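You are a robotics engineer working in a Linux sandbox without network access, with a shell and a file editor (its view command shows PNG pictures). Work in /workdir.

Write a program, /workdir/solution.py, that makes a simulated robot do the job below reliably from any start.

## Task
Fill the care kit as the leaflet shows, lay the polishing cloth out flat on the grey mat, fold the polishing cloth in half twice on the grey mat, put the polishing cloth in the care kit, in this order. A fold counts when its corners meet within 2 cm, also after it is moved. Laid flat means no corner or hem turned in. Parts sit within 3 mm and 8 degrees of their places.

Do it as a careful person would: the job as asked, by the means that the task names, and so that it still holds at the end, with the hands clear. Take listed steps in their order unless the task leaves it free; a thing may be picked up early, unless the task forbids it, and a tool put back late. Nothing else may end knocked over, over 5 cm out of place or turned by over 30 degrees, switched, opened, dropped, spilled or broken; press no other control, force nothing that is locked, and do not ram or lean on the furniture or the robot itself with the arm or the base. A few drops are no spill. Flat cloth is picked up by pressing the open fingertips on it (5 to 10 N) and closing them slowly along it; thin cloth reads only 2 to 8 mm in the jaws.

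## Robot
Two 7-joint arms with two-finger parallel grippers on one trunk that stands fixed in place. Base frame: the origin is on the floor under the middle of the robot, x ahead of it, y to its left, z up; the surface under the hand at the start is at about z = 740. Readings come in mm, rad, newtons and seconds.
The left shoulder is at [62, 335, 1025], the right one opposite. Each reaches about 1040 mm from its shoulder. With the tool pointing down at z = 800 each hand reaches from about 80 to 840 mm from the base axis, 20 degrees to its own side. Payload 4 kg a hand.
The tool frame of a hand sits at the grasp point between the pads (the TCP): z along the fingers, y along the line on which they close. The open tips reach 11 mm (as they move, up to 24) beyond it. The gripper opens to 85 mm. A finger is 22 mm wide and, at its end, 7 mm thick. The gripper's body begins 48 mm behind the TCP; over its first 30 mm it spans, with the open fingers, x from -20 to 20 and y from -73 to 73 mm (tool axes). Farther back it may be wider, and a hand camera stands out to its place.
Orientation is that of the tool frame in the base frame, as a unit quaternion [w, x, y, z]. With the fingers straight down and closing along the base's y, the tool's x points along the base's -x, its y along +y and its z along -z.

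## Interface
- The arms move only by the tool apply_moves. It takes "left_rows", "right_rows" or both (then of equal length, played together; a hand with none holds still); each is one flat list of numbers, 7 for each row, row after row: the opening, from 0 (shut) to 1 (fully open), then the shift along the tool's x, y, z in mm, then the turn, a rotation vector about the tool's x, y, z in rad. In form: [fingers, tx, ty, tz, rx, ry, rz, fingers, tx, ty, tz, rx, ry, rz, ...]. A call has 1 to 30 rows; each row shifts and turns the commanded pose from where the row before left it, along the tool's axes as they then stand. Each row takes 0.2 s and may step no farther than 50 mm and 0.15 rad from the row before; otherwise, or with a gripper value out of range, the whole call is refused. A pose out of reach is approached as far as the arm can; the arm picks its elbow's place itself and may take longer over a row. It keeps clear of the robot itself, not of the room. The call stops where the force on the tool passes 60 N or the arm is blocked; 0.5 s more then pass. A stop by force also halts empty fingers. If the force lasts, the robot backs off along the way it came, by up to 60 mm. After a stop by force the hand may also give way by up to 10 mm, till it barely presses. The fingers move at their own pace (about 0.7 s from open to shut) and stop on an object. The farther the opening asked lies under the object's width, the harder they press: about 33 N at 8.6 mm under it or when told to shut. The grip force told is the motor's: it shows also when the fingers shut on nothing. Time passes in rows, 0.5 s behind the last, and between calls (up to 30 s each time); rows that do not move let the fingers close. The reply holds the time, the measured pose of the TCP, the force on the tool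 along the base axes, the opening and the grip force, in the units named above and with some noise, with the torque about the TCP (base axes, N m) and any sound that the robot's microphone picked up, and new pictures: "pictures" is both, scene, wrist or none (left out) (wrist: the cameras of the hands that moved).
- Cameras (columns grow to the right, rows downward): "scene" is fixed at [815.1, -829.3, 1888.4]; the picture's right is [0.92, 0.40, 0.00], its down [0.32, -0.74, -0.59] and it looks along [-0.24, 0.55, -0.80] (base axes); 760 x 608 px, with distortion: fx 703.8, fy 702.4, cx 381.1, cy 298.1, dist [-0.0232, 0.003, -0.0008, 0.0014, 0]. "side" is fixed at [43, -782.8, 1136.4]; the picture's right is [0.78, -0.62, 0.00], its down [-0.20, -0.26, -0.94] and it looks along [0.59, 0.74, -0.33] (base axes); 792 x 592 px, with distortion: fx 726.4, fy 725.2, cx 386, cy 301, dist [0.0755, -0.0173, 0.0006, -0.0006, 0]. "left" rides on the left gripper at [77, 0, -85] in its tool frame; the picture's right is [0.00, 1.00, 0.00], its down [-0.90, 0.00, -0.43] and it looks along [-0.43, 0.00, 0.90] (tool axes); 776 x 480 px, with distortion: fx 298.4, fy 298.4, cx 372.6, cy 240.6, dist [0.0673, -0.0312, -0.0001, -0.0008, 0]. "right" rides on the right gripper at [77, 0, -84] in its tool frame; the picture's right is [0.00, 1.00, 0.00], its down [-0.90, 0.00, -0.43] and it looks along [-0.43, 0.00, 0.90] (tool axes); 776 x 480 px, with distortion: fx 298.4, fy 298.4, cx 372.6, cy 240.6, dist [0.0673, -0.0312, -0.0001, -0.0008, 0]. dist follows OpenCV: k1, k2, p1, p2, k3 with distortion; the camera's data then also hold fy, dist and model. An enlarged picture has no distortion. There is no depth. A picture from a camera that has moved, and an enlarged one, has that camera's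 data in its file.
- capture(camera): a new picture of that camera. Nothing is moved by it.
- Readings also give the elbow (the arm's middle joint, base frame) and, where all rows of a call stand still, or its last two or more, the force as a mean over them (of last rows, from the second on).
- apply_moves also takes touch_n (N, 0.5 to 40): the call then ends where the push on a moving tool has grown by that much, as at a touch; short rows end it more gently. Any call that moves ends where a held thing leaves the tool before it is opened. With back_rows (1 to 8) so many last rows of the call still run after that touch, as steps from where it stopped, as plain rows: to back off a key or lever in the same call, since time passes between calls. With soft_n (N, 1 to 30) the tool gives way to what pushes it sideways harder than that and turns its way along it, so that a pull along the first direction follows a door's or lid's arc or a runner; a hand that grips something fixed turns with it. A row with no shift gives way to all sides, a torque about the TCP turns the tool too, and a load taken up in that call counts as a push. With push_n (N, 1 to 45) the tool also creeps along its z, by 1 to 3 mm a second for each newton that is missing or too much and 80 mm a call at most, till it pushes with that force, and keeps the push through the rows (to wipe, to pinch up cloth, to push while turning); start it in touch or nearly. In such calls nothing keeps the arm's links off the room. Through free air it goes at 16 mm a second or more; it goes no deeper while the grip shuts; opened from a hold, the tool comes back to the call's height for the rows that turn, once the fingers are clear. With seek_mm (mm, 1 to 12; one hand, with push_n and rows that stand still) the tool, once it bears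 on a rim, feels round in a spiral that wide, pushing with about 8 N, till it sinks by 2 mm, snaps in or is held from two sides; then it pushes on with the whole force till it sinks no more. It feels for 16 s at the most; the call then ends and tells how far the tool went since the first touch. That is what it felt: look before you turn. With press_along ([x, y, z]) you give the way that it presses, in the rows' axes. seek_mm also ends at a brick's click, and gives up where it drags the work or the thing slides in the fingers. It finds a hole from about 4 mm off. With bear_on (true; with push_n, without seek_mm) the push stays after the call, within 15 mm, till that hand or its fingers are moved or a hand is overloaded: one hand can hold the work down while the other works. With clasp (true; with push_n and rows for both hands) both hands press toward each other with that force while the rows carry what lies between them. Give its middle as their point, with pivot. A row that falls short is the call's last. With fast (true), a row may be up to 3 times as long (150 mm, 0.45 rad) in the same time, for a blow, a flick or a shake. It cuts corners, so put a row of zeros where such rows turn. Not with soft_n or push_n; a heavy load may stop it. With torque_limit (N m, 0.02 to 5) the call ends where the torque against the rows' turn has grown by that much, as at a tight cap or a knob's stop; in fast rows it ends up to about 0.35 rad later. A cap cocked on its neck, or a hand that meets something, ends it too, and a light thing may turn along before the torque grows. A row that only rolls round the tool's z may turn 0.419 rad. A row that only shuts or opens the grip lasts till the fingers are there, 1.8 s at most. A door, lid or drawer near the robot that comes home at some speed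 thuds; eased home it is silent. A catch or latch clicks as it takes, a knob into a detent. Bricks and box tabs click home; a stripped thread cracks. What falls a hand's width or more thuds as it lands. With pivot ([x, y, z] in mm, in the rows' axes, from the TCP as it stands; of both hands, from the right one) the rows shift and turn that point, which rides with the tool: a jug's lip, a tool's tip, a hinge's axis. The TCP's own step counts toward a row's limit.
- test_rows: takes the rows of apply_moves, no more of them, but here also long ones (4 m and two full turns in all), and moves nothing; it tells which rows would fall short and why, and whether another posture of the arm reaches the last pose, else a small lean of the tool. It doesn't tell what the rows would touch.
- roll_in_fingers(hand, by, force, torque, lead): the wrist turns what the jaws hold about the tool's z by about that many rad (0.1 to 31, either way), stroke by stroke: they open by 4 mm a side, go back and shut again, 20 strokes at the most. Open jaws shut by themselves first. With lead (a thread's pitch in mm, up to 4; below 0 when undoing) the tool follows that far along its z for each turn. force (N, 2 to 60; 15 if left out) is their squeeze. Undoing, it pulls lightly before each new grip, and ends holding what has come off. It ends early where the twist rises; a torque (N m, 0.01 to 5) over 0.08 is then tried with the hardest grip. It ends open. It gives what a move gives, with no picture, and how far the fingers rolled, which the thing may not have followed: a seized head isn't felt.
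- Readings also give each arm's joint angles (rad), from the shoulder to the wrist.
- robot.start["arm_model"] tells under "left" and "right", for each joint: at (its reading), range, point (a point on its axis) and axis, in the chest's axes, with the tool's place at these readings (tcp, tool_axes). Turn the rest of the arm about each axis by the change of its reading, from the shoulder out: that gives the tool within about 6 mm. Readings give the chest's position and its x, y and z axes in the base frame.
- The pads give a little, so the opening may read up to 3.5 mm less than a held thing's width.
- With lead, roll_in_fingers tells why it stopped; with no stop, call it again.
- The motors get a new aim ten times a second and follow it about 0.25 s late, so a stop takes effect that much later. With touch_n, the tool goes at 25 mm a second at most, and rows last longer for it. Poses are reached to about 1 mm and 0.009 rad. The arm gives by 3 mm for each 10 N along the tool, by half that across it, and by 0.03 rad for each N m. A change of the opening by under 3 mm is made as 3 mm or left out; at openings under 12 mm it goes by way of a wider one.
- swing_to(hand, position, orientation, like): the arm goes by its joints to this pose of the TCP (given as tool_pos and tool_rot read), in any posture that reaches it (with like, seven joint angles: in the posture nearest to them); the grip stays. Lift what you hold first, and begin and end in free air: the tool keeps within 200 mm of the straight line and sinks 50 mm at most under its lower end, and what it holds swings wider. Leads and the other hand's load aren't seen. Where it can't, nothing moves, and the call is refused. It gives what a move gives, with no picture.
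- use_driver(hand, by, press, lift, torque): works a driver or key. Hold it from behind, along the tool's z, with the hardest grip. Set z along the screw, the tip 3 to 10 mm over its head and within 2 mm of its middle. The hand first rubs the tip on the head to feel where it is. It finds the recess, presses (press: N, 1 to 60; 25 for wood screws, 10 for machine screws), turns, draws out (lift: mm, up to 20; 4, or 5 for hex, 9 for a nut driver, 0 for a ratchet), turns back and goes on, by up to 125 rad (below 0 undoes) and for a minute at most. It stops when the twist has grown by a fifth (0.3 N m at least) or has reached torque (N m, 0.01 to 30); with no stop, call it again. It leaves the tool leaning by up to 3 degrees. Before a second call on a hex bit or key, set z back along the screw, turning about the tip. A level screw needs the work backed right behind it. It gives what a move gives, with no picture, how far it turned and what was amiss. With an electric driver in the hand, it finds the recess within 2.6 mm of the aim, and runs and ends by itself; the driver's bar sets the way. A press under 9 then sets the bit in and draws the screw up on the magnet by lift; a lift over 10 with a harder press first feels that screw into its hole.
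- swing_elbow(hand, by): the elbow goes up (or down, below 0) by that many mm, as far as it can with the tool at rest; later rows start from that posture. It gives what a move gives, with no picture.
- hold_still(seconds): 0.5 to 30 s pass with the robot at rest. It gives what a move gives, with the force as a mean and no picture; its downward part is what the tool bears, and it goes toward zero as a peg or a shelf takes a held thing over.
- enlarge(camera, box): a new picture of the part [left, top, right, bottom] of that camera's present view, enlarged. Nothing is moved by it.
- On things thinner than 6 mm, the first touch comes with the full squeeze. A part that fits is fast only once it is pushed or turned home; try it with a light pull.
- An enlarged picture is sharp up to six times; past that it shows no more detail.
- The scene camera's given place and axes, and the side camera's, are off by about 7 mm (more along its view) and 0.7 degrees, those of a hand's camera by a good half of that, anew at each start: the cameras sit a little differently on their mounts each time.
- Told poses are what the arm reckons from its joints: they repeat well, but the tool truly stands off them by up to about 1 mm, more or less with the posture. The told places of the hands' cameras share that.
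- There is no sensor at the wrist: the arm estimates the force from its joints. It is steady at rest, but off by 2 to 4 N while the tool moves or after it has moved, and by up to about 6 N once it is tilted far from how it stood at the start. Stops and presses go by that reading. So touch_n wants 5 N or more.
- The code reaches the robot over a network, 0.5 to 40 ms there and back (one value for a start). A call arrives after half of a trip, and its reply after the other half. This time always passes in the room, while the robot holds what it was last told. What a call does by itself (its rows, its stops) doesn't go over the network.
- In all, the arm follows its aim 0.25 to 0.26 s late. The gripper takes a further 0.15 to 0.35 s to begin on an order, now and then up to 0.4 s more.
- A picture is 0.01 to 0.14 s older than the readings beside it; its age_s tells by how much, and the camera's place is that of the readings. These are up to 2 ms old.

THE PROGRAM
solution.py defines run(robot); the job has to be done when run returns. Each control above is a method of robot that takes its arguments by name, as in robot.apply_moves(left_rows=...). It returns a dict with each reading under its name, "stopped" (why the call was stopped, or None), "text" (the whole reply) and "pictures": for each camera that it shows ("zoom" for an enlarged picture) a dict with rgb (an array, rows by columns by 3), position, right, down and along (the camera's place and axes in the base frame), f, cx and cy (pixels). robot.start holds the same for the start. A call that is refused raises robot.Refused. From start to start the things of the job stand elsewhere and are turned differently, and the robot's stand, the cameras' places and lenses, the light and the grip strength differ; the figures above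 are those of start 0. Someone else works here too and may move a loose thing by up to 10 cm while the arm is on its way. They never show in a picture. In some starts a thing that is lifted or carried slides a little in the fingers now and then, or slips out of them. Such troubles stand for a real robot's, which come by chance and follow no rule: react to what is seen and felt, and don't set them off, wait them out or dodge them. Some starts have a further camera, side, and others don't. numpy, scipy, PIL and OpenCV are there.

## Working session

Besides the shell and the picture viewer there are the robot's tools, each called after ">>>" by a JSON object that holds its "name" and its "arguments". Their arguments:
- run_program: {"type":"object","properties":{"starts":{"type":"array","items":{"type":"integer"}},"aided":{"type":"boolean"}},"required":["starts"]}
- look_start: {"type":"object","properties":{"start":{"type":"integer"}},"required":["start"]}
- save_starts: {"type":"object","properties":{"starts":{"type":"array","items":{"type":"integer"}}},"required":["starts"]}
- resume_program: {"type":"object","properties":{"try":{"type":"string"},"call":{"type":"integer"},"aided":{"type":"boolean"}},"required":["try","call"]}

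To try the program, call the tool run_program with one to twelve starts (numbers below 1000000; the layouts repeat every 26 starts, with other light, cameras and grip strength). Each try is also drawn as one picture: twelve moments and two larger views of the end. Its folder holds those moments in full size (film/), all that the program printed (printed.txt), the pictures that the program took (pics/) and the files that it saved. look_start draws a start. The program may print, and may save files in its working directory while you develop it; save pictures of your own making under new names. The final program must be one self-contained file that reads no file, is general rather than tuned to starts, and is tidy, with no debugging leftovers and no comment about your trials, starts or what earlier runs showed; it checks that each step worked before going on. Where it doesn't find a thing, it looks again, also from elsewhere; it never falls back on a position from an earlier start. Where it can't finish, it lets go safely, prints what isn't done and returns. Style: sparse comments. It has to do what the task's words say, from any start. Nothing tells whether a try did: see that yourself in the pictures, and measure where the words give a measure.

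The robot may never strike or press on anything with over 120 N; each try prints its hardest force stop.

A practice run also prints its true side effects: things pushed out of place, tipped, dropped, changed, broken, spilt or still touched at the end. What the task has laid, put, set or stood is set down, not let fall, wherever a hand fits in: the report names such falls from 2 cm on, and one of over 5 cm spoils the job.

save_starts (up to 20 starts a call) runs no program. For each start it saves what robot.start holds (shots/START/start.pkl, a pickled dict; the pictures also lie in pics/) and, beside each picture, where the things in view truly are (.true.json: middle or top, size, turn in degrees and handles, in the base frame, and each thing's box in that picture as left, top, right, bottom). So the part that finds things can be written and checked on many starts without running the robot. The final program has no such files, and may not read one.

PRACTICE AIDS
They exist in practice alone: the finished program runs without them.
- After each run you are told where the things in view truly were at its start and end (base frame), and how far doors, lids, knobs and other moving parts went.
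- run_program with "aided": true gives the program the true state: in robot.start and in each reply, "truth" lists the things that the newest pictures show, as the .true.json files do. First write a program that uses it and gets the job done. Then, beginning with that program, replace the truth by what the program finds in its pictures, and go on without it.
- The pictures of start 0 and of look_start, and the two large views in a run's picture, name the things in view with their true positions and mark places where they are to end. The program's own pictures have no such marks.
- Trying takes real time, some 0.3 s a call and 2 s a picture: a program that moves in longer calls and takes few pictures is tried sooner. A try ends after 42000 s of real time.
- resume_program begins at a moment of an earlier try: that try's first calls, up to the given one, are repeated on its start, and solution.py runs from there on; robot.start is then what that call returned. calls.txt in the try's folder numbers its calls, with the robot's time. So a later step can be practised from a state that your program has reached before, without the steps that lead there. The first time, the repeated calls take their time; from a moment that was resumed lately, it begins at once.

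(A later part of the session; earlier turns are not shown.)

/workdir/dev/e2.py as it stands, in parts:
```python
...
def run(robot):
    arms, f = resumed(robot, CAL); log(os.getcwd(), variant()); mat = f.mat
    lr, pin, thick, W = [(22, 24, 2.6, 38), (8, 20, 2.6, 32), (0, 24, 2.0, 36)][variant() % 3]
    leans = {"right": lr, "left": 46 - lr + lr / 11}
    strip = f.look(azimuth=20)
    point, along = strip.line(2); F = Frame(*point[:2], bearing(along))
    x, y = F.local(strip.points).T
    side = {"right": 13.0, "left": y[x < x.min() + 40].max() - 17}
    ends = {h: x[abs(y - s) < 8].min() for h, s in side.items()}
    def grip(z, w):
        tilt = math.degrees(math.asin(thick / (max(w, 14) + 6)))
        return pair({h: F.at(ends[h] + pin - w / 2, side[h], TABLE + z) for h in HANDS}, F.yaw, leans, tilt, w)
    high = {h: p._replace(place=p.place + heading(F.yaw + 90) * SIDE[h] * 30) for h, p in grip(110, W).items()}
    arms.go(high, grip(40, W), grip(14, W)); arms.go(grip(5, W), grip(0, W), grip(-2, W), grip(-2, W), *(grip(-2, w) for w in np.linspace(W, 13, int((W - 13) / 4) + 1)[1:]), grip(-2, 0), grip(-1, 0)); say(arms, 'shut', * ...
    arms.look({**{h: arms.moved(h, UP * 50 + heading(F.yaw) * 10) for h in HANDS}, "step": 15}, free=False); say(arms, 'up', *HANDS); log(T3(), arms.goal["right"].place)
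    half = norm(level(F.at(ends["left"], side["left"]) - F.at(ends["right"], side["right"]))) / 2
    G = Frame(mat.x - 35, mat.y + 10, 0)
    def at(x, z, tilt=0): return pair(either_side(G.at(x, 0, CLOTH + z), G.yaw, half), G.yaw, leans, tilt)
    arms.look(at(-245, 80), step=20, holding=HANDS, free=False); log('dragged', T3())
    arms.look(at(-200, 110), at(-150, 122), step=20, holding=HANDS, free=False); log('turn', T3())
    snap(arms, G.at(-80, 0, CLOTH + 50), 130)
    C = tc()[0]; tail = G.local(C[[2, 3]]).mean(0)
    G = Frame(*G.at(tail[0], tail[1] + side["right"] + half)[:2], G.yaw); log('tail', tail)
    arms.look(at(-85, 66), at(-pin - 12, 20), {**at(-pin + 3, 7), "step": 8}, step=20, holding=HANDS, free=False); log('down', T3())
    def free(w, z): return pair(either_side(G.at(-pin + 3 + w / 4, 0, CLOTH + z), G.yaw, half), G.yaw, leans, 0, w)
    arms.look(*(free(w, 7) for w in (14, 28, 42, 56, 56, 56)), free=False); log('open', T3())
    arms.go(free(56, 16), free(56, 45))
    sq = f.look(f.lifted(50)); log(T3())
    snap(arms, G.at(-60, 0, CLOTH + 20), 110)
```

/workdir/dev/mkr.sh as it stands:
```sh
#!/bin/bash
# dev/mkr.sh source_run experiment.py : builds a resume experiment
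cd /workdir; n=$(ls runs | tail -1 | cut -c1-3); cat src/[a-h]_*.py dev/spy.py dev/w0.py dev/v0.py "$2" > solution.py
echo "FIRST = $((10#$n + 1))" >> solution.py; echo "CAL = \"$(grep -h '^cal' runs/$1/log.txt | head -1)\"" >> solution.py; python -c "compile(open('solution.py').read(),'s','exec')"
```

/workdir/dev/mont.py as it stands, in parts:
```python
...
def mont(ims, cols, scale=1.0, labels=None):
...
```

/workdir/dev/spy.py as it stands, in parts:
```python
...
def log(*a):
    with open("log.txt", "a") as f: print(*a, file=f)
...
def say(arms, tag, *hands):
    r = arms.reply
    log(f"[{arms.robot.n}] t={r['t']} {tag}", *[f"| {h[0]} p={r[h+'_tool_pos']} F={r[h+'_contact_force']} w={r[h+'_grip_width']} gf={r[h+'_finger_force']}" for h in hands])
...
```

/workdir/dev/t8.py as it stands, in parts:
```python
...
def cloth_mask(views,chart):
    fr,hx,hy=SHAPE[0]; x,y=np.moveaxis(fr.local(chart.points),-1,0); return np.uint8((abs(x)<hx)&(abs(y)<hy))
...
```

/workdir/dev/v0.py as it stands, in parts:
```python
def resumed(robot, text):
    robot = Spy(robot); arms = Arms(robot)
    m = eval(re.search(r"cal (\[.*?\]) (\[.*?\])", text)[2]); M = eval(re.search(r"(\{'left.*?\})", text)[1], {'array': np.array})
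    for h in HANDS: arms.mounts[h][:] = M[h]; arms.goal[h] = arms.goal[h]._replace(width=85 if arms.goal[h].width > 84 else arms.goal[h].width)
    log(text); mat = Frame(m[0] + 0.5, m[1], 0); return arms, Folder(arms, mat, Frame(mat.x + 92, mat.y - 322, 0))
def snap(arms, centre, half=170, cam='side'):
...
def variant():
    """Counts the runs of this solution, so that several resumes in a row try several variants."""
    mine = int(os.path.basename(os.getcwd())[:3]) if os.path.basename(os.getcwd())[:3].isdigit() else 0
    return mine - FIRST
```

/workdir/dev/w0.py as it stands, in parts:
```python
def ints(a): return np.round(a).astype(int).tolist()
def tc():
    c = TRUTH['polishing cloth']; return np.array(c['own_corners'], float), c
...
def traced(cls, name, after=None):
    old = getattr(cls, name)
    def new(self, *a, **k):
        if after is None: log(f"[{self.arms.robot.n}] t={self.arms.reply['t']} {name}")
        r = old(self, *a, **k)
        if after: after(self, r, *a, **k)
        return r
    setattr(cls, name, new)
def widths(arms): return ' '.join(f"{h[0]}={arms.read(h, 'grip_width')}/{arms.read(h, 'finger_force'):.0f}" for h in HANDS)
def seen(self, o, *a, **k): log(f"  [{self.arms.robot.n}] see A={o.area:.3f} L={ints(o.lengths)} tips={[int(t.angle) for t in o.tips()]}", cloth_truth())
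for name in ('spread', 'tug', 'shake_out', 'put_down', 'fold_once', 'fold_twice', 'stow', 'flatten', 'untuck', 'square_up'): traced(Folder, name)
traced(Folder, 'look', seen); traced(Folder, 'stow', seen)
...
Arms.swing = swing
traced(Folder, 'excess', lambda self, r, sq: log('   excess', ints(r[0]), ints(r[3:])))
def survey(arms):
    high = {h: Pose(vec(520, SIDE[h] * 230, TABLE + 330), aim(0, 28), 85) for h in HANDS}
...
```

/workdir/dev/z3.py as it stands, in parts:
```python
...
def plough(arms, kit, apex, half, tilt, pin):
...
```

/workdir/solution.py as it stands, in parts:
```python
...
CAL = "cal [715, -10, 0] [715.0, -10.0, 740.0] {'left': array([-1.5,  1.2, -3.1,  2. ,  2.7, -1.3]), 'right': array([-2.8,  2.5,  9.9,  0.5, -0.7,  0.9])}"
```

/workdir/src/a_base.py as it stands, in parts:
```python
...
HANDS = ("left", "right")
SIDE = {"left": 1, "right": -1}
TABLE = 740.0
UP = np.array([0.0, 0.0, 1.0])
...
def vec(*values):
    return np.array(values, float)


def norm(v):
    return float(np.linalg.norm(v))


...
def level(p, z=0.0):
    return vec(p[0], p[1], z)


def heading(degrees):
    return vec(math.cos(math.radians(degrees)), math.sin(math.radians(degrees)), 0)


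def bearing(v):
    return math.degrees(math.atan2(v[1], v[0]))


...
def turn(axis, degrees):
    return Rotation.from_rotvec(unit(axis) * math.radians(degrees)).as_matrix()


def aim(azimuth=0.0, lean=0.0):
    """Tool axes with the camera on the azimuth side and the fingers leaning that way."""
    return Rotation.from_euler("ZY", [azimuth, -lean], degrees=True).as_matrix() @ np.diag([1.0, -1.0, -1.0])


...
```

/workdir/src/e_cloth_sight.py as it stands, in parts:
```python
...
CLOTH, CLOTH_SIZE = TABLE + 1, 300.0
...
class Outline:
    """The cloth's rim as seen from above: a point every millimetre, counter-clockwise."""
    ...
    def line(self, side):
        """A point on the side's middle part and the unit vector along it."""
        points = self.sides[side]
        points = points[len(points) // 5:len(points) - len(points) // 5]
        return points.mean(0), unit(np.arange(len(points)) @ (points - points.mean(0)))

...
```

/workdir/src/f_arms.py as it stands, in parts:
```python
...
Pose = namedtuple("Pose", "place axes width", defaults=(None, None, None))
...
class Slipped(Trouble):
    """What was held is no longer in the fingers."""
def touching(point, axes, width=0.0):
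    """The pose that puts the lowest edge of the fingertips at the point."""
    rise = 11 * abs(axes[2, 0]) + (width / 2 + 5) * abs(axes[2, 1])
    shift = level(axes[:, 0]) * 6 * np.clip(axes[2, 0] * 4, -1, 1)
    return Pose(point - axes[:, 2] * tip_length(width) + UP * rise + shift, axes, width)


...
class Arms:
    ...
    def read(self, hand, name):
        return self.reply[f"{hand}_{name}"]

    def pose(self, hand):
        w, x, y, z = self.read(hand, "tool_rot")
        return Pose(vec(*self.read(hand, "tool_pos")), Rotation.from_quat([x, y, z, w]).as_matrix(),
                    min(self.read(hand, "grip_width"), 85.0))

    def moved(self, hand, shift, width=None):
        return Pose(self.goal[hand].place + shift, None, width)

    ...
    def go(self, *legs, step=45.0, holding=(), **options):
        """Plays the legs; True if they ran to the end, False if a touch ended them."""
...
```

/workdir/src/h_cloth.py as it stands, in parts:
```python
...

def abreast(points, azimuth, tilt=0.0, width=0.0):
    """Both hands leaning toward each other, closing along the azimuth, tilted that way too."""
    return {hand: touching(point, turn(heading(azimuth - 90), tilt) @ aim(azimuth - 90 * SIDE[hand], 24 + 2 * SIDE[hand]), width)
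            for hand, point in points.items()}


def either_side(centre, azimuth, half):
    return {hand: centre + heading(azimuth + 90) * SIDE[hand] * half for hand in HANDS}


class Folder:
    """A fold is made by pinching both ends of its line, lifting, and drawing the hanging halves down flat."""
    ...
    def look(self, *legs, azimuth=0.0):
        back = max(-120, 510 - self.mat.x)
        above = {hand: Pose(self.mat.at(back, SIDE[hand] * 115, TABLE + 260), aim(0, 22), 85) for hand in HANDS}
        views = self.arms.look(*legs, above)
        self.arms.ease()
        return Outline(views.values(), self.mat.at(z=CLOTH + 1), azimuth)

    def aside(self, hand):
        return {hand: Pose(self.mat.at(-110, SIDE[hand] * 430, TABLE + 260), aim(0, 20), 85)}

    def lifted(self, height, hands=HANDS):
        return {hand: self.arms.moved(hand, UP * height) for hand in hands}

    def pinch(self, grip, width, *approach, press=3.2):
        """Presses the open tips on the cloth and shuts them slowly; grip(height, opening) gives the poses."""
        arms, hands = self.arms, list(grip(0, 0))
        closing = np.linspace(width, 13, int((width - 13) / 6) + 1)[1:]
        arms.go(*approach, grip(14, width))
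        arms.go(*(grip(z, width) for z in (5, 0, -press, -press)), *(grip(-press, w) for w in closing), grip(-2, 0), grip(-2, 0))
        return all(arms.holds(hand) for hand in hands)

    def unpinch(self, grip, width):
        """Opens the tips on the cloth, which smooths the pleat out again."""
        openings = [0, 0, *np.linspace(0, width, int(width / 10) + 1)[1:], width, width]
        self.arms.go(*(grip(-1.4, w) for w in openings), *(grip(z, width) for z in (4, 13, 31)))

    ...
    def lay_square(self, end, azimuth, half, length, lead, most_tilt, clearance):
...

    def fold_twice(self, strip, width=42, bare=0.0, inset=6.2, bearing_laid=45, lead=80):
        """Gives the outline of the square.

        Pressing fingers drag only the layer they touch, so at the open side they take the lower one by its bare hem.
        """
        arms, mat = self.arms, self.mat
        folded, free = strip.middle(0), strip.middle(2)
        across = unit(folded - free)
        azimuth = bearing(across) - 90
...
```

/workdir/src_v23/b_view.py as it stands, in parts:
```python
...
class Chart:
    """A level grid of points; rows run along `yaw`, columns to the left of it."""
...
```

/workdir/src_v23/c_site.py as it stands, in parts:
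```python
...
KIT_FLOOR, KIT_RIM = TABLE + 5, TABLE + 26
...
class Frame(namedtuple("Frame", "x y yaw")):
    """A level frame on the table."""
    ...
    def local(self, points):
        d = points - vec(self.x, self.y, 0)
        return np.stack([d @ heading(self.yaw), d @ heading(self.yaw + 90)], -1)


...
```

View /workdir/view/z.png

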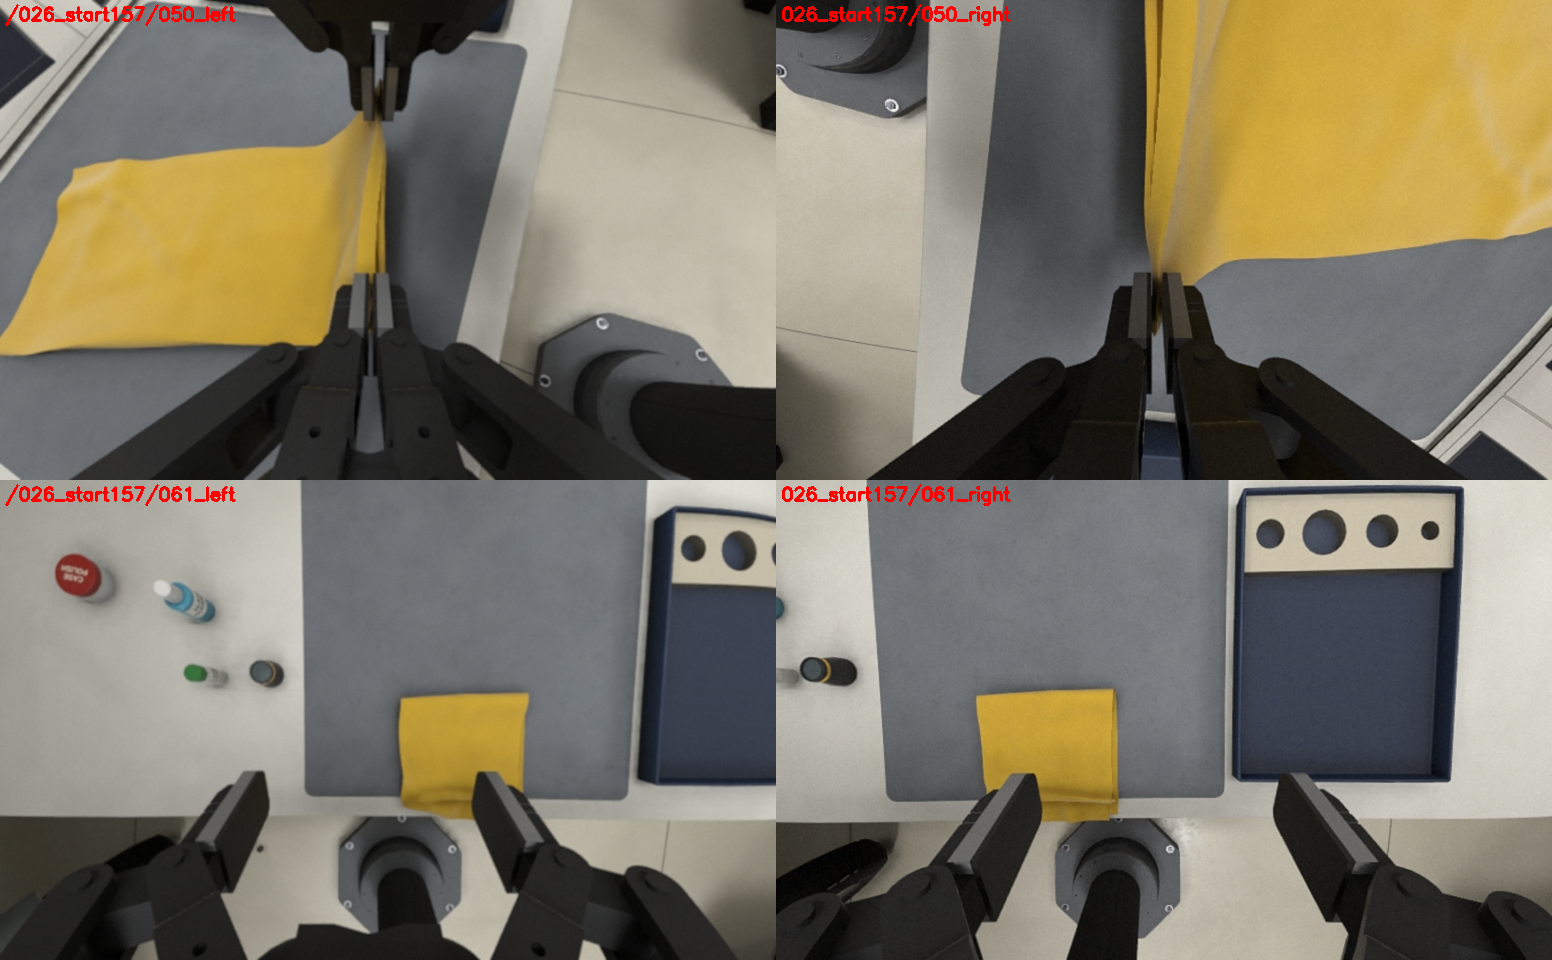

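```bash
cd /workdir; python - <<'EOF'
s=open('dev/e2.py').read()
s=s.replace("[(22, 24, 2.6, 38), (8, 20, 2.6, 32), (0, 24, 2.0, 36)][variant() % 3]","[(0, 32, 2.6, 44), (6, 40, 2.6, 52), (0, 26, 2.0, 38)][variant() % 3]")
open('dev/e2.py','w').write(s)
EOF
dev/mkr.sh 024_start157 dev/e2.py; rm view/z.png; cat > dev/show.sh <<'EOF'
#!/bin/bash
cd /workdir; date; for r in $(ls runs | tail -${1:-1}); do tail -n +2 runs/$r/log.txt | cut -c1-240; done
python - "$@" <<'PY'
import sys, glob, cv2, os
sys.path.insert(0, 'dev'); from mont import mont
n = int(sys.argv[1]) if len(sys.argv) > 1 else 1
fs = [f for r in sorted(os.listdir('runs'))[-n:] for f in sorted(glob.glob(f'runs/{r}/pics/*zoom.png'))]; W = int(sys.argv[3]) if len(sys.argv) > 3 else 520
ims = [cv2.resize(cv2.imread(f), (W, int(W * .78)), interpolation=cv2.INTER_AREA) for f in fs]
if ims: cv2.imwrite('view/z.png', mont(ims, int(sys.argv[2]) if len(sys.argv) > 2 else 3, 1.0, [f[5:8] + '/' + f[-12:-9] for f in fs]))
PY
EOF
chmod +x dev/show.sh
```

```text
(no output)
```

>>> {"name": "resume_program", "arguments": {"try": "024_start157", "call": 27, "aided": true}}

```text
start 157: the program ran to its end; ended at 134 s after 13 calls; force stops 0; side effects: none; picture: runs/028_start157/film.png
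truly, at the start (base frame, mm): link tube middle [663.0, 289.0, 769.0], turned 45.0 degrees; cleaner bottle middle [741.0, 306.0, 776.0], turned 0.0 degrees; polish tin middle [769.0, 427.0, 754.0], turned 79.0 degrees; black loupe middle [667.0, 229.0, 757.0], turned 131.0 degrees; polishing cloth middle [710.0, -27.0, 748.0], its own corners [[600.0, 24.0, 741.0], [531.0, -37.0, 748.0], [783.0, -134.0, 741.0], [853.0, 94.0, 741.0]], 44% lying open; grey mat top [715.0, -10.0, 740.0], turned -90.0 degrees; care kit top [657.0, -332.0, 745.0], turned -90.0 degrees
truly, at the end (base frame, mm): link tube middle [663.0, 289.0, 769.0], turned 45.0 degrees; cleaner bottle middle [741.0, 306.0, 776.0], turned 0.0 degrees; polish tin middle [769.0, 427.0, 754.0], turned 79.0 degrees; black loupe middle [667.0, 229.0, 757.0], turned 131.0 degrees; polishing cloth middle [608.0, 19.0, 744.0], its own corners [[679.0, -48.0, 754.0], [685.0, -45.0, 752.0], [680.0, -50.0, 745.0], [678.0, -51.0, 741.0]], 25% lying open; grey mat top [715.0, -10.0, 740.0], turned -90.0 degrees; care kit top [657.0, -332.0, 745.0], turned -90.0 degrees; care kit middle [695.0, -332.0, 753.0], turned -90.0 degrees
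```

>>> {"name": "resume_program", "arguments": {"try": "024_start157", "call": 27, "aided": true}}

```text
start 157: the program ran to its end; ended at 133 s after 13 calls; force stops 0; side effects: none; picture: runs/029_start157/film.png
truly, at the start (base frame, mm): link tube middle [663.0, 289.0, 769.0], turned 45.0 degrees; cleaner bottle middle [741.0, 306.0, 776.0], turned 0.0 degrees; polish tin middle [769.0, 427.0, 754.0], turned 79.0 degrees; black loupe middle [667.0, 229.0, 757.0], turned 131.0 degrees; polishing cloth middle [710.0, -27.0, 748.0], its own corners [[600.0, 24.0, 741.0], [531.0, -37.0, 748.0], [783.0, -134.0, 741.0], [853.0, 94.0, 741.0]], 44% lying open; grey mat top [715.0, -10.0, 740.0], turned -90.0 degrees; care kit top [657.0, -332.0, 745.0], turned -90.0 degrees
truly, at the end (base frame, mm): link tube middle [663.0, 289.0, 769.0], turned 45.0 degrees; cleaner bottle middle [741.0, 306.0, 776.0], turned 0.0 degrees; polish tin middle [769.0, 427.0, 754.0], turned 79.0 degrees; black loupe middle [667.0, 229.0, 757.0], turned 131.0 degrees; polishing cloth middle [601.0, 5.0, 744.0], its own corners [[663.0, -62.0, 747.0], [670.0, -56.0, 746.0], [674.0, -64.0, 745.0], [671.0, -65.0, 741.0]], 26% lying open; grey mat top [715.0, -10.0, 740.0], turned -90.0 degrees; care kit top [657.0, -332.0, 745.0], turned -90.0 degrees; care kit middle [695.0, -332.0, 753.0], turned -90.0 degrees
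```

```bash
cd /workdir; dev/show.sh 2 2 600
```

```text
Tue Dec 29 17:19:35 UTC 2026
/workdir/runs/028_start157 0
  [1] see A=0.488 L=[300, 149, 299, 144] tips=[85, 100, 96, 94] T [[563, -110], [563, -107], [844, -2], [842, -5]] open=0.51 top=752 max=301
[3] t=116.3 shut | l p=[545.0, 39.4, 765.4] F=[-0.2, 0.9, 2.5] w=1.6 gf=25.5 | r p=[584.4, -82.1, 765.0] F=[-3.1, -0.1, 3.6] w=5.1 gf=6.5
[4] t=117.8 up | l p=[555.4, 43.0, 813.7] F=[1.4, 0.6, -1.9] w=1.6 gf=26.0 | r p=[594.2, -80.3, 813.5] F=[-1.2, -0.9, 0.2] w=5.1 gf=6.8
[[602, -96, 792], [600, -94, 794], [844, -2, 744], [841, -5, 741]] [594.1 -80.7 813.5]
dragged [[434, -75, 823], [433, -72, 825], [680, -48, 744], [677, -50, 741]]
turn [[529, -75, 865], [529, -73, 867], [680, -48, 744], [677, -50, 741]]
tail [ -2. -49.]
down [[648, -53, 750], [647, -50, 752], [680, -49, 747], [678, -50, 741]]
open [[679, -45, 754], [685, -45, 752], [680, -50, 745], [678, -51, 741]]
  [12] see A=0.242 L=[142, 150, 136, 145] tips=[108, 113, 96, 111] T [[679, -48], [685, -45], [680, -50], [678, -51]] open=0.25 top=763 max=9
[[679, -48, 754], [685, -45, 752], [680, -50, 745], [678, -51, 741]]
/workdir/runs/029_start157 1
  [1] see A=0.488 L=[300, 149, 298, 144] tips=[85, 100, 96, 95] T [[563, -110], [563, -107], [844, -2], [842, -5]] open=0.51 top=752 max=301
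[3] t=117.1 shut | l p=[552.0, 40.1, 766.2] F=[-2.5, 0.2, 3.9] w=3.5 gf=2.8 | r p=[591.2, -78.9, 766.3] F=[-3.5, -0.6, 3.7] w=4.8 gf=6.4
[4] t=118.6 up | l p=[563.6, 44.3, 814.3] F=[0.4, 1.5, -1.1] w=1.9 gf=26.0 | r p=[601.3, -76.8, 814.5] F=[-1.2, -1.3, -1.7] w=4.8 gf=6.5
[[608, -90, 795], [604, -84, 798], [844, -2, 744], [842, -5, 741]] [601.9 -78.1 814.5]
dragged [[434, -71, 827], [433, -65, 830], [673, -63, 744], [670, -65, 741]]
turn [[530, -72, 869], [529, -65, 872], [673, -63, 744], [670, -65, 741]]
tail [ -9. -64.]
down [[634, -64, 755], [633, -57, 758], [674, -63, 745], [671, -65, 741]]
open [[663, -62, 747], [670, -55, 746], [674, -64, 745], [671, -65, 741]]
  [12] see A=0.244 L=[147, 149, 139, 144] tips=[108, 99, 94, 110] T [[663, -62], [670, -56], [674, -64], [671, -65]] open=0.26 top=762 max=11
[[663, -62, 747], [670, -56, 746], [674, -64, 745], [671, -65, 741]]
```

View /workdir/view/z.png

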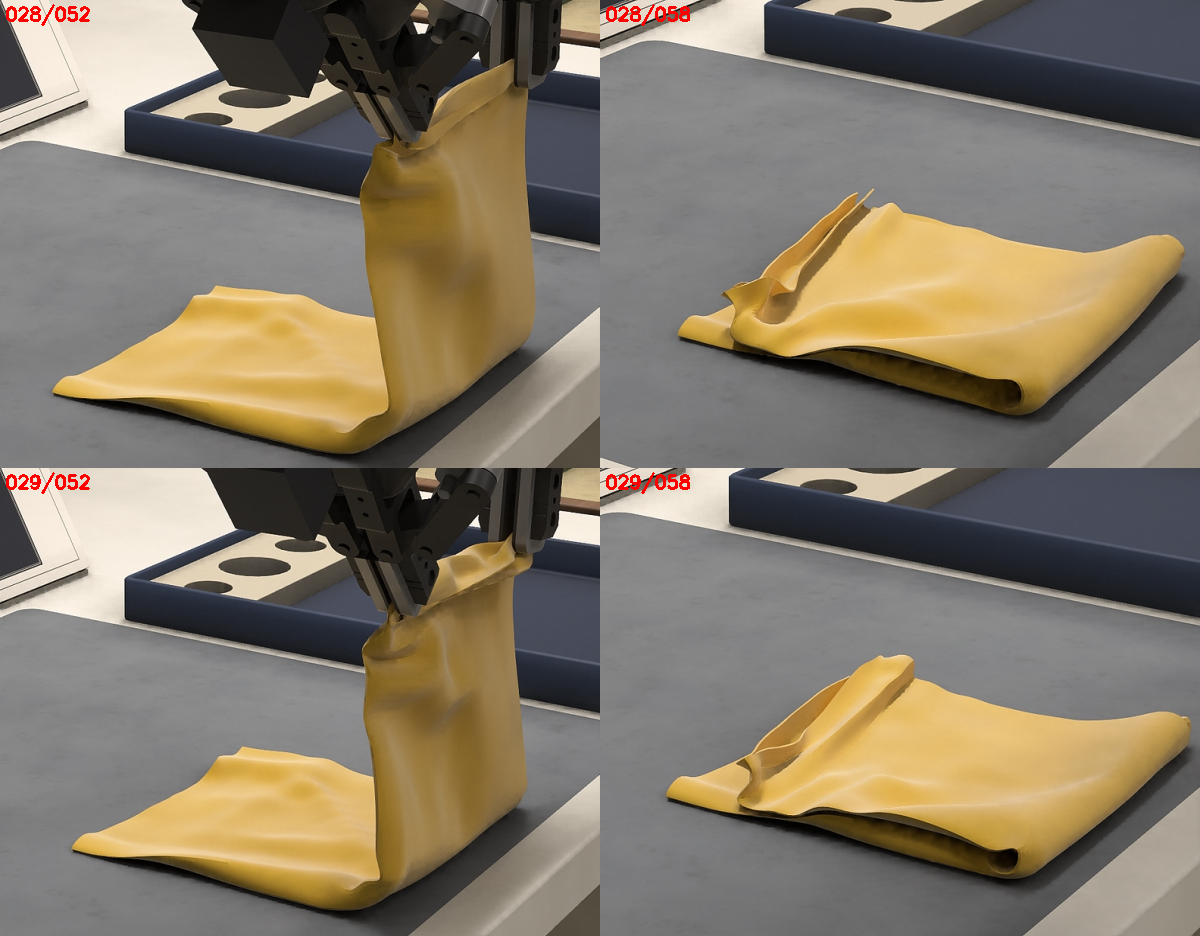

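```bash
cd /workdir; cp -r src src_v25; python - <<'EOF'
s=open('src/h_cloth.py').read()
a=s.index("    def fold_twice(self"); 
s=s[:a]+'''    def take_end(self, strip, pin):
        """Takes both layers of the strip's near end and lifts it; gives half the distance between the hands."""
        arms = self.arms
        point, along = strip.line(2)
        frame = Frame(*point[:2], bearing(along))
        x, y = frame.local(strip.points).T
        close = y[x < x.min() + 40]
        lanes = {"left": close.max() - 17, "right": close.min() + 14}
        pins = {hand: frame.at(x[abs(y - lane) < 8].min() + pin, lane) for hand, lane in lanes.items()}
        self.plough(pins, frame.yaw, pin + 12, 2.6, UPRIGHT)
        views = arms.look({hand: arms.moved(hand, UP * 50 + along * 25) for hand in HANDS}, step=15, holding=HANDS, free=False)
        beneath = Chart((pins["left"] + pins["right"]) / 2 - along * (pin - 18), (12, 60), 1.0, frame.yaw)
        self.note(f"beneath {cloth_mask(views.values(), beneath).mean():.2f}")
        return norm(pins["left"] - pins["right"]) / 2

    def fold_twice(self, strip, pin=29, pat=True):
        """Draws the strip within reach and lays its near end on the far one; gives the outline of the square."""
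        arms, mat = self.arms, self.mat
        half = self.take_end(strip, pin)
        end = Frame(min(680, mat.x + 60), np.clip(20, mat.y - 60, mat.y + 60), 0)

        def at(x, z, width=0):
            return abreast(either_side(end.at(x, 0, CLOTH + z), end.yaw, half), end.yaw, 0, width, UPRIGHT)

        views = arms.look(at(-245, 80), at(-200, 110), at(-150, 122), step=20, holding=HANDS, free=False)
        chart = Chart(end.at(0, 0, CLOTH + 1), (110, 150), 1.0)
        points = chart.points[cloth_mask(views.values(), chart) > 0]
        tips = [points[np.argmax(points @ heading(SIDE[hand] * 45))] for hand in HANDS]
        end = Frame(*tips[1][:2], bearing(tips[0] - tips[1]) - 90)
        x, y = end.local(points).T
        self.note(f"tail {end} {np.round(tips)} {x[y < 30].max():.1f} {y[x > -30].min():.1f} {y[x > -30].max():.1f} {half}")
        end = Frame(*end.at(x[y < 30].max(), y[x > -30].min() + 14 + half)[:2], end.yaw)
        arms.go(at(-85, 66), at(-pin - 12, 20), {**at(3 - pin, 7), "step": 8}, step=20, holding=HANDS)
        arms.go(*(at(3 - pin + w / 4, 7, w) for w in (14, 28, 42, 56, 56, 56)), at(17 - pin, 16, 56), at(17 - pin, 32, 56))
        self.note("open")
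        if pat:
            arms.go({**at(-13, 32, 10), "rows": 3}, {**at(-13, 3, 10), "step": 8}, at(-13, 3, 10), {**at(-13, 30, 10), "step": 10})
        return self.look({hand: arms.moved(hand, vec(0, SIDE[hand] * 40, 60)) for hand in HANDS}, azimuth=end.yaw)

    def note(self, tag):
        pass

    def stow(self, square, pin=46, half=58):
        """Hangs the square from its folded edge, which holds all layers, and draws it down into the kit."""
        arms, kit = self.arms, self.kit
        point, across = square.line(1)
        frame = Frame(*point[:2], bearing(across) + 90)
        x, y = frame.local(square.points).T
        centre = (y[x < pin].min() + y[x < pin].max()) / 2
        self.plough(either_side(frame.at(pin, centre), frame.yaw, half), frame.yaw, pin + 14, 4.5, LEANING)
        self.note("plough")
        length = CLOTH_SIZE / 2 - pin
        arms.go({hand: arms.moved(hand, heading(frame.yaw) * 40 + UP * (length + 42)) for hand in HANDS}, step=30, holding=HANDS)
        self.note("hang")
        self.lay_square(kit.at(-192, 0, KIT_FLOOR + 1), kit.yaw, half, length, 30, 28, 45)
        arms.go(self.lifted(60), {**self.aside("left"), "right": Pose(kit.at(-215, 0, TABLE + 200), aim(kit.yaw, 25), 85)})
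        return Outline([arms.look({"right": Pose()})["right"]], kit.at(-150, 0, KIT_FLOOR + 4), kit.yaw)


'''
s=s.replace('''def abreast(points, azimuth, tilt=0.0, width=0.0):
    """Both hands leaning toward each other, closing along the azimuth, tilted that way too."""
    return {hand: touching(point, turn(heading(azimuth - 90), tilt) @ aim(azimuth - 90 * SIDE[hand], 24 + 2 * SIDE[hand]), width)''','''LEANING, UPRIGHT = {"left": 26, "right": 22}, {"left": 44, "right": 2}


def abreast(points, azimuth, tilt=0.0, width=0.0, leans=LEANING):
    """Both hands leaning toward each other, closing along the azimuth, tilted that way too."""
    return {hand: touching(point, turn(heading(azimuth - 90), tilt) @ aim(azimuth - 90 * SIDE[hand], leans[hand]), width)''')
s=s.replace('''    def unpinch(self''','''    def plough(self, pins, azimuth, width, thickness, leans):
        """Each hand's far finger pins the cloth while its near one slides along the mat and pushes the edge up against it."""
        def grip(z, w):
            tilt = math.degrees(math.asin(thickness / (max(w, 14) + 6)))
            return abreast({hand: pin - heading(azimuth) * w / 2 + UP * z for hand, pin in pins.items()}, azimuth, tilt, w, leans)

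        beside = {hand: pose._replace(place=pose.place + heading(azimuth + 90) * SIDE[hand] * 30) for hand, pose in grip(110, width).items()}
        if not self.pinch(grip, width, beside, grip(45, width), press=2, pace=4):
            raise Slipped("an edge was missed")

    def unpinch(self''')
s=s.replace('''*approach, press=3.2):''','''*approach, press=3.2, pace=6):''').replace("int((width - 13) / 6) + 1)[1:]","int((width - 13) / pace) + 1)[1:]").replace("grip(-2, 0), grip(-2, 0))","grip(-2, 0), grip(1.2 - press, 0))")
open('src/h_cloth.py','w').write(s)
s=open('dev/w0.py').read()
s=s.replace(", 'square_up'","").replace("traced(Folder, 'excess', lambda self, r, sq: log('   excess', ints(r[0]), ints(r[3:])))\n","")
open('dev/w0.py','w').write(s)
EOF
cat > dev/e2.py <<'EOF'
def note(self, tag):
    self.arms.go({h: Pose() for h in HANDS}, pictures='wrist') if tag in ('open', 'plough', 'hang') else 0
    log('   ', tag, widths(self.arms), ints(tc()[0]))
    if tag in ('hang',): snap(self.arms, tc()[0].mean(0) + UP * 50, 120)
Folder.note = note
def run(robot):
    arms, f = resumed(robot, CAL); log(os.getcwd(), variant()); mat = f.mat
    v1, v2 = [(dict(pin=29), dict(pin=46)), (dict(pin=26), dict(pin=36))][variant() % 2]
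    sq = f.fold_twice(f.look(azimuth=20), **v1); log(ints(tc()[0])); snap(arms, level(sq.centre, CLOTH + 20), 110)
    sq = f.stow(sq, **v2); log(ints(tc()[0])); snap(arms, level(sq.centre, CLOTH + 20), 130)
EOF
dev/mkr.sh 024_start157 dev/e2.py
```

```text
(no output)
```

>>> {"name": "resume_program", "arguments": {"try": "024_start157", "call": 27, "aided": true}}

```text
start 157: the program ran to its end; ended at 165 s after 24 calls; force stops 0; side effects: none; picture: runs/030_start157/film.png
truly, at the start (base frame, mm): link tube middle [663.0, 289.0, 769.0], turned 45.0 degrees; cleaner bottle middle [741.0, 306.0, 776.0], turned 0.0 degrees; polish tin middle [769.0, 427.0, 754.0], turned 79.0 degrees; black loupe middle [667.0, 229.0, 757.0], turned 131.0 degrees; polishing cloth middle [710.0, -27.0, 748.0], its own corners [[600.0, 24.0, 741.0], [531.0, -37.0, 748.0], [783.0, -134.0, 741.0], [853.0, 94.0, 741.0]], 44% lying open; grey mat top [715.0, -10.0, 740.0], turned -90.0 degrees; care kit top [657.0, -332.0, 745.0], turned -90.0 degrees
truly, at the end (base frame, mm): link tube middle [663.0, 289.0, 769.0], turned 45.0 degrees; cleaner bottle middle [741.0, 306.0, 776.0], turned 0.0 degrees; polish tin middle [769.0, 427.0, 754.0], turned 79.0 degrees; black loupe middle [667.0, 229.0, 757.0], turned 131.0 degrees; polishing cloth middle [658.0, -324.0, 751.0], its own corners [[581.0, -272.0, 746.0], [737.0, -399.0, 752.0], [744.0, -397.0, 749.0], [737.0, -396.0, 746.0]], 27% lying open; grey mat top [715.0, -10.0, 740.0], turned -90.0 degrees; care kit top [657.0, -332.0, 745.0], turned -90.0 degrees; care kit middle [695.0, -332.0, 753.0], turned -90.0 degrees; steel clamp nut middle [578.0, -694.0, 755.0], turned -90.0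 degrees; tool rest middle [645.0, -716.0, 765.0], turned -90.0 degrees; clamp board middle [612.0, -716.0, 753.0], turned -90.0 degrees; steel clamp nut middle [578.0, -738.0, 755.0], turned -90.0 degrees; brass bearing cap middle [718.0, -720.0, 752.0], turned -90.0 degrees
```

>>> {"name": "resume_program", "arguments": {"try": "024_start157", "call": 27, "aided": true}}

```text
start 157: the program ran to its end; ended at 161 s after 24 calls; force stops 0; side effects: none; picture: runs/031_start157/film.png
truly, at the start (base frame, mm): link tube middle [663.0, 289.0, 769.0], turned 45.0 degrees; cleaner bottle middle [741.0, 306.0, 776.0], turned 0.0 degrees; polish tin middle [769.0, 427.0, 754.0], turned 79.0 degrees; black loupe middle [667.0, 229.0, 757.0], turned 131.0 degrees; polishing cloth middle [710.0, -27.0, 748.0], its own corners [[600.0, 24.0, 741.0], [531.0, -37.0, 748.0], [783.0, -134.0, 741.0], [853.0, 94.0, 741.0]], 44% lying open; grey mat top [715.0, -10.0, 740.0], turned -90.0 degrees; care kit top [657.0, -332.0, 745.0], turned -90.0 degrees
truly, at the end (base frame, mm): link tube middle [663.0, 289.0, 769.0], turned 45.0 degrees; cleaner bottle middle [741.0, 306.0, 776.0], turned 0.0 degrees; polish tin middle [769.0, 427.0, 754.0], turned 79.0 degrees; black loupe middle [667.0, 229.0, 757.0], turned 131.0 degrees; polishing cloth middle [669.0, -331.0, 749.0], its own corners [[681.0, -309.0, 748.0], [732.0, -391.0, 757.0], [748.0, -407.0, 749.0], [746.0, -403.0, 746.0]], 27% lying open; grey mat top [715.0, -10.0, 740.0], turned -90.0 degrees; care kit top [657.0, -332.0, 745.0], turned -90.0 degrees; care kit middle [695.0, -332.0, 753.0], turned -90.0 degrees; steel clamp nut middle [578.0, -694.0, 755.0], turned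 -90.0 degrees; tool rest middle [645.0, -716.0, 765.0], turned -90.0 degrees; clamp board middle [612.0, -716.0, 753.0], turned -90.0 degrees; steel clamp nut middle [578.0, -738.0, 755.0], turned -90.0 degrees; brass bearing cap middle [718.0, -720.0, 752.0], turned -90.0 degrees
```

```bash
cd /workdir; dev/show.sh 2 3 520
```

```text
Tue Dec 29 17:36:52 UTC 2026
/workdir/runs/030_start157 0
  [1] see A=0.488 L=[300, 149, 298, 144] tips=[85, 100, 96, 95] T [[563, -110], [563, -107], [844, -2], [842, -5]] open=0.51 top=752 max=301
[1] t=108.4 fold_twice
   pinch 41 l=1.6/26 r=4.5/4
    beneath 0.43 l=1.6/26 r=1.9/26 [[559, -90, 741], [609, -84, 800], [842, -2, 744], [841, -4, 741]]
    tail Frame(x=np.float64(681.0), y=np.float64(-32.0), yaw=-0.3951370425074856) [[682. 113. 742.]
 [681. -32. 742.]] 1.0 -4.2 145.0 60.02783966980907 l=1.6/26 r=1.9/26 [[482, 87, 728], [530, -45, 874], [683, -31, 744], [681, -33, 741]]
    open l=56.0/0 r=56.0/0 [[513, 85, 746], [676, -23, 758], [686, -30, 745], [682, -33, 741]]
  [10] see A=0.251 L=[171, 133, 137, 143] tips=[111, 101, 97, 95] T [[513, 85], [675, -25], [686, -30], [682, -33]] open=0.26 top=772 max=208
[[513, 85, 746], [675, -25, 753], [686, -30, 744], [682, -33, 741]]
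[12] t=134.2 stow
   pinch 60 l=5.6/4 r=2.4/26
    plough l=5.6/4 r=2.4/26 [[559, 96, 753], [696, -2, 752], [711, -5, 744], [707, -9, 741]]
    hang l=2.9/26 r=2.4/26 [[596, 107, 897], [639, -23, 766], [632, -25, 755], [627, -24, 756]]
  [23] see A=0.259 L=[163, 137, 146, 148] tips=[100, 113, 97, 124, 100] T [[581, -272], [737, -399], [744, -397], [737, -396]] open=0.27 top=780 max=205
[[581, -272, 746], [737, -399, 752], [744, -397, 749], [737, -396, 746]]
/workdir/runs/031_start157 1
  [1] see A=0.488 L=[300, 149, 298, 144] tips=[85, 100, 96, 95] T [[563, -110], [563, -107], [844, -2], [842, -5]] open=0.51 top=752 max=301
[1] t=108.4 fold_twice
   pinch 38 l=4.5/6 r=4.0/3
    beneath 0.42 l=1.3/26 r=1.6/26 [[559, -94, 743], [606, -80, 796], [844, -2, 743], [842, -5, 741]]
    tail Frame(x=np.float64(694.0), y=np.float64(-50.0), yaw=-3.179830119864235) [[702.  94. 742.]
 [694. -50. 742.]] 0.8 -4.7 144.8 60.02783966980907 l=1.3/26 r=1.6/26 [[481, 72, 725], [530, -40, 870], [696, -50, 743], [693, -52, 741]]
    open l=56.0/0 r=56.3/0 [[546, 55, 763], [687, -42, 753], [697, -50, 744], [693, -52, 741]]
  [10] see A=0.250 L=[151, 149, 144, 144] tips=[117, 98, 95, 109] T [[546, 55], [688, -42], [697, -50], [693, -52]] open=0.26 top=772 max=184
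[[546, 55, 763], [688, -42, 751], [697, -50, 744], [693, -52, 741]]
[12] t=135.9 stow
   pinch 50 l=4.8/7 r=8.3/16
    plough l=4.8/6 r=8.3/15 [[564, 57, 773], [699, -36, 751], [710, -47, 744], [705, -50, 741]]
    hang l=3.5/5 r=6.4/10 [[691, 33, 851], [639, -35, 778], [633, -52, 758], [622, -48, 757]]
  [23] see A=0.264 L=[156, 154, 147, 148] tips=[114, 98, 100, 102] T [[681, -309], [732, -391], [748, -407], [746, -403]] open=0.27 top=772 max=119
[[681, -309, 748], [732, -391, 757], [748, -407, 749], [746, -403, 746]]
```

View /workdir/view/z.png

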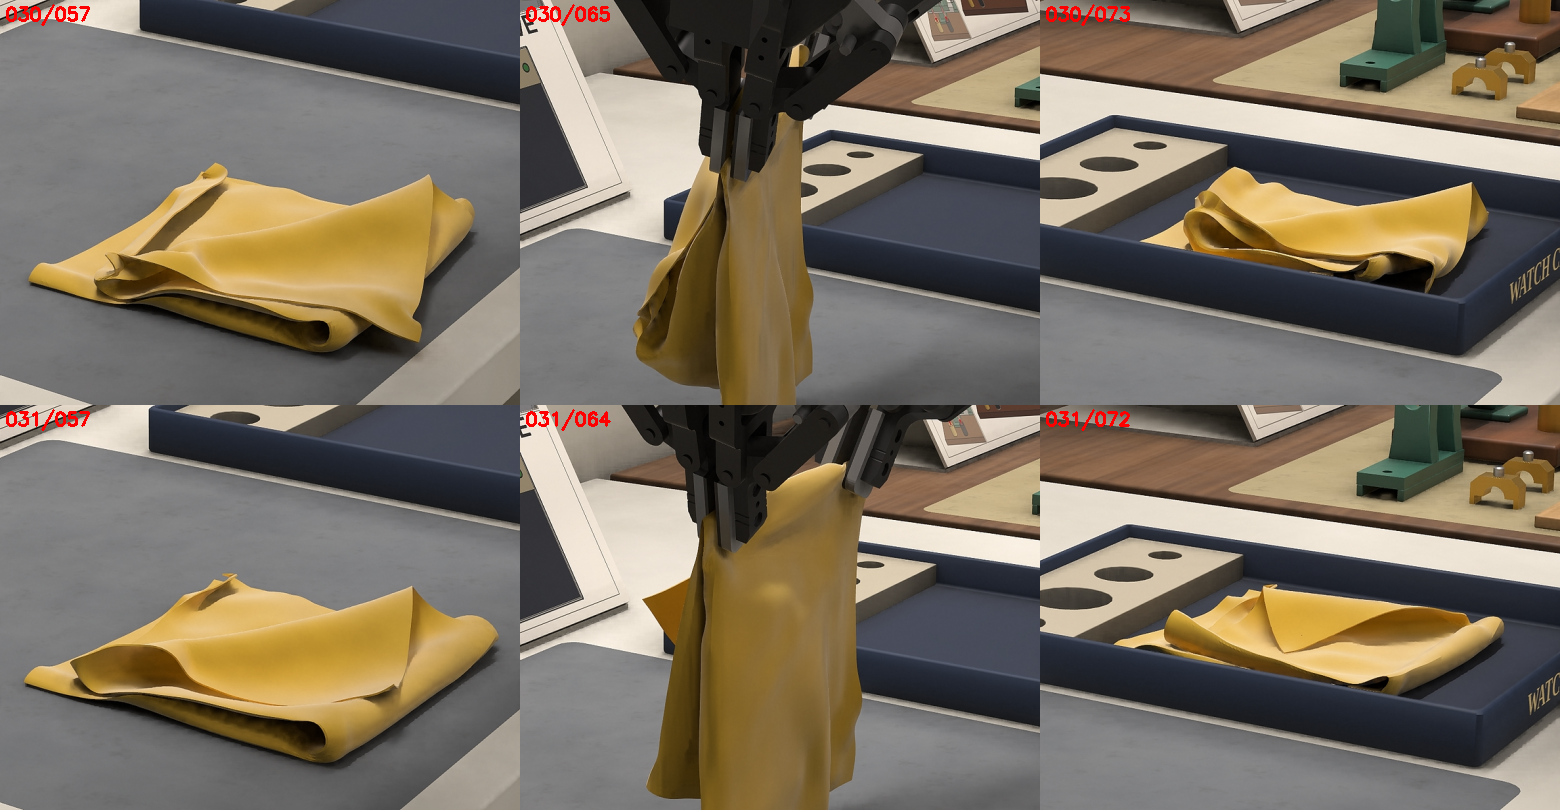

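```bash
cd /workdir; cat > dev/e3.py <<'EOF'
def zoom(arms, hand="right"):
    arms.robot.enlarge(camera=hand, box=[290, 190, 456, 320])
def run(robot):
    arms, f = resumed(robot, CAL); log(os.getcwd(), variant()); mat = f.mat
    pin, thick, press = [(28, 2.6, 2), (36, 2.0, 3)][variant() % 2]
    strip = f.look(azimuth=20)
    point, along = strip.line(2); F = Frame(*point[:2], bearing(along))
    x, y = F.local(strip.points).T; lane = y[x < x.min() + 40].min() + 14
    P = F.at(x[abs(y - lane) < 8].min() + pin, lane); W = pin + 12
    def grip(z, w):
        tilt = math.degrees(math.asin(thick / (max(w, 14) + 6)))
        return {"right": touching(P - along * w / 2 + UP * z, turn(heading(F.yaw - 90), tilt) @ aim(F.yaw - 90, 0), w)}
    arms.go(f.aside("left"), grip(110, W), grip(14, W)); arms.go(grip(5, W), grip(0, W), grip(-press, W), grip(-press, W)); say(arms, 'down', 'right'); zoom(arms)
    ws = np.linspace(W, 13, int((W - 13) / 4) + 1)[1:]
    for part in np.array_split(ws, 3):
        arms.go(*(grip(-press, w) for w in part)); say(arms, 'w', 'right'); zoom(arms)
    arms.go(grip(-2, 0), grip(-1, 0)); say(arms, 'shut', 'right'); zoom(arms)
    arms.go({"right": arms.moved("right", UP * 25)}, step=12, pictures="wrist"); say(arms, 'up', 'right'); zoom(arms); log(ints(tc()[0]))
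EOF
dev/mkr.sh 024_start157 dev/e3.py
```

```text
(no output)
```

>>> {"name": "resume_program", "arguments": {"try": "024_start157", "call": 27, "aided": true}}

```text
start 157: the program ran to its end; ended at 121 s after 14 calls; force stops 0; side effects: ck cloth is still touched; picture: runs/032_start157/film.png
truly, at the start (base frame, mm): link tube middle [663.0, 289.0, 769.0], turned 45.0 degrees; cleaner bottle middle [741.0, 306.0, 776.0], turned 0.0 degrees; polish tin middle [769.0, 427.0, 754.0], turned 79.0 degrees; black loupe middle [667.0, 229.0, 757.0], turned 131.0 degrees; polishing cloth middle [710.0, -27.0, 748.0], its own corners [[600.0, 24.0, 741.0], [531.0, -37.0, 748.0], [783.0, -134.0, 741.0], [853.0, 94.0, 741.0]], 44% lying open; grey mat top [715.0, -10.0, 740.0], turned -90.0 degrees; care kit top [657.0, -332.0, 745.0], turned -90.0 degrees
truly, at the end (base frame, mm): link tube middle [663.0, 289.0, 769.0], turned 45.0 degrees; cleaner bottle middle [741.0, 306.0, 776.0], turned 0.0 degrees; polish tin middle [769.0, 427.0, 754.0], turned 79.0 degrees; black loupe middle [667.0, 229.0, 757.0], turned 131.0 degrees; polishing cloth middle [685.0, 14.0, 743.0], its own corners [[584.0, -107.0, 742.0], [587.0, -98.0, 772.0], [844.0, -2.0, 743.0], [842.0, -5.0, 741.0]], 50% lying open; grey mat top [715.0, -10.0, 740.0], turned -90.0 degrees; care kit top [657.0, -332.0, 745.0], turned -90.0 degrees; care kit middle [695.0, -332.0, 753.0], turned -90.0 degrees; care kit leaflet middle [1020.0, -83.0, 873.0], turned -90.0 degrees
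```

>>> {"name": "resume_program", "arguments": {"try": "024_start157", "call": 27, "aided": true}}

```text
start 157: the program ran to its end; ended at 121 s after 14 calls; force stops 0; side effects: ck cloth is still touched; picture: runs/033_start157/film.png
truly, at the start (base frame, mm): link tube middle [663.0, 289.0, 769.0], turned 45.0 degrees; cleaner bottle middle [741.0, 306.0, 776.0], turned 0.0 degrees; polish tin middle [769.0, 427.0, 754.0], turned 79.0 degrees; black loupe middle [667.0, 229.0, 757.0], turned 131.0 degrees; polishing cloth middle [710.0, -27.0, 748.0], its own corners [[600.0, 24.0, 741.0], [531.0, -37.0, 748.0], [783.0, -134.0, 741.0], [853.0, 94.0, 741.0]], 44% lying open; grey mat top [715.0, -10.0, 740.0], turned -90.0 degrees; care kit top [657.0, -332.0, 745.0], turned -90.0 degrees
truly, at the end (base frame, mm): link tube middle [663.0, 289.0, 769.0], turned 45.0 degrees; cleaner bottle middle [741.0, 306.0, 776.0], turned 0.0 degrees; polish tin middle [769.0, 427.0, 754.0], turned 79.0 degrees; black loupe middle [667.0, 229.0, 757.0], turned 131.0 degrees; polishing cloth middle [683.0, 13.0, 744.0], its own corners [[586.0, -104.0, 743.0], [593.0, -97.0, 770.0], [843.0, -3.0, 744.0], [841.0, -5.0, 741.0]], 50% lying open; grey mat top [715.0, -10.0, 740.0], turned -90.0 degrees; care kit top [657.0, -332.0, 745.0], turned -90.0 degrees; care kit middle [695.0, -332.0, 753.0], turned -90.0 degrees; care kit leaflet middle [1020.0, -83.0, 873.0], turned -90.0 degrees
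```

```bash
cd /workdir; dev/show.sh 2 3 480
```

```text
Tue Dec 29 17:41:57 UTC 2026
/workdir/runs/032_start157 0
  [1] see A=0.488 L=[300, 149, 298, 144] tips=[85, 100, 96, 95] T [[563, -110], [563, -107], [844, -2], [842, -5]] open=0.51 top=752 max=301
[3] t=114.9 down | r p=[564.7, -92.3, 764.1] F=[-1.2, -1.6, 3.6] w=40.3 gf=0.8
[5] t=115.9 w | r p=[566.7, -91.5, 764.8] F=[-3.6, -3.2, 5.4] w=32.0 gf=2.0
[7] t=116.8 w | r p=[570.8, -90.4, 765.7] F=[-5.0, -2.2, 5.3] w=22.7 gf=1.8
[9] t=118.2 w | r p=[574.6, -89.1, 765.9] F=[-4.1, -1.8, 5.4] w=13.1 gf=1.2
[11] t=119.8 shut | r p=[582.2, -86.4, 765.7] F=[-0.6, -2.0, 2.8] w=1.6 gf=9.2
[13] t=121.0 up | r p=[581.3, -87.0, 788.3] F=[-0.5, -0.2, -0.6] w=1.6 gf=8.9
[[584, -107, 742], [587, -98, 772], [844, -2, 743], [842, -5, 741]]
/workdir/runs/033_start157 1
  [1] see A=0.488 L=[300, 149, 298, 144] tips=[85, 100, 96, 95] T [[563, -110], [563, -107], [844, -2], [842, -5]] open=0.51 top=752 max=301
[3] t=114.9 down | r p=[568.8, -91.0, 762.6] F=[-1.2, -2.0, 3.9] w=48.8 gf=1.3
[5] t=116.0 w | r p=[573.7, -89.2, 764.4] F=[-3.4, -3.4, 6.0] w=35.2 gf=1.4
[7] t=117.2 w | r p=[579.3, -87.3, 765.5] F=[-4.7, -2.3, 7.6] w=21.1 gf=1.5
[9] t=118.6 w | r p=[582.6, -86.2, 765.6] F=[-3.6, -4.2, 8.6] w=12.5 gf=2.2
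[11] t=120.0 shut | r p=[589.9, -84.0, 765.3] F=[-1.9, -2.7, 3.3] w=7.7 gf=12.3
[13] t=121.2 up | r p=[589.6, -84.6, 788.3] F=[-0.6, -0.4, -0.4] w=7.7 gf=12.4
[[586, -104, 743], [593, -97, 770], [843, -3, 744], [841, -5, 741]]
```

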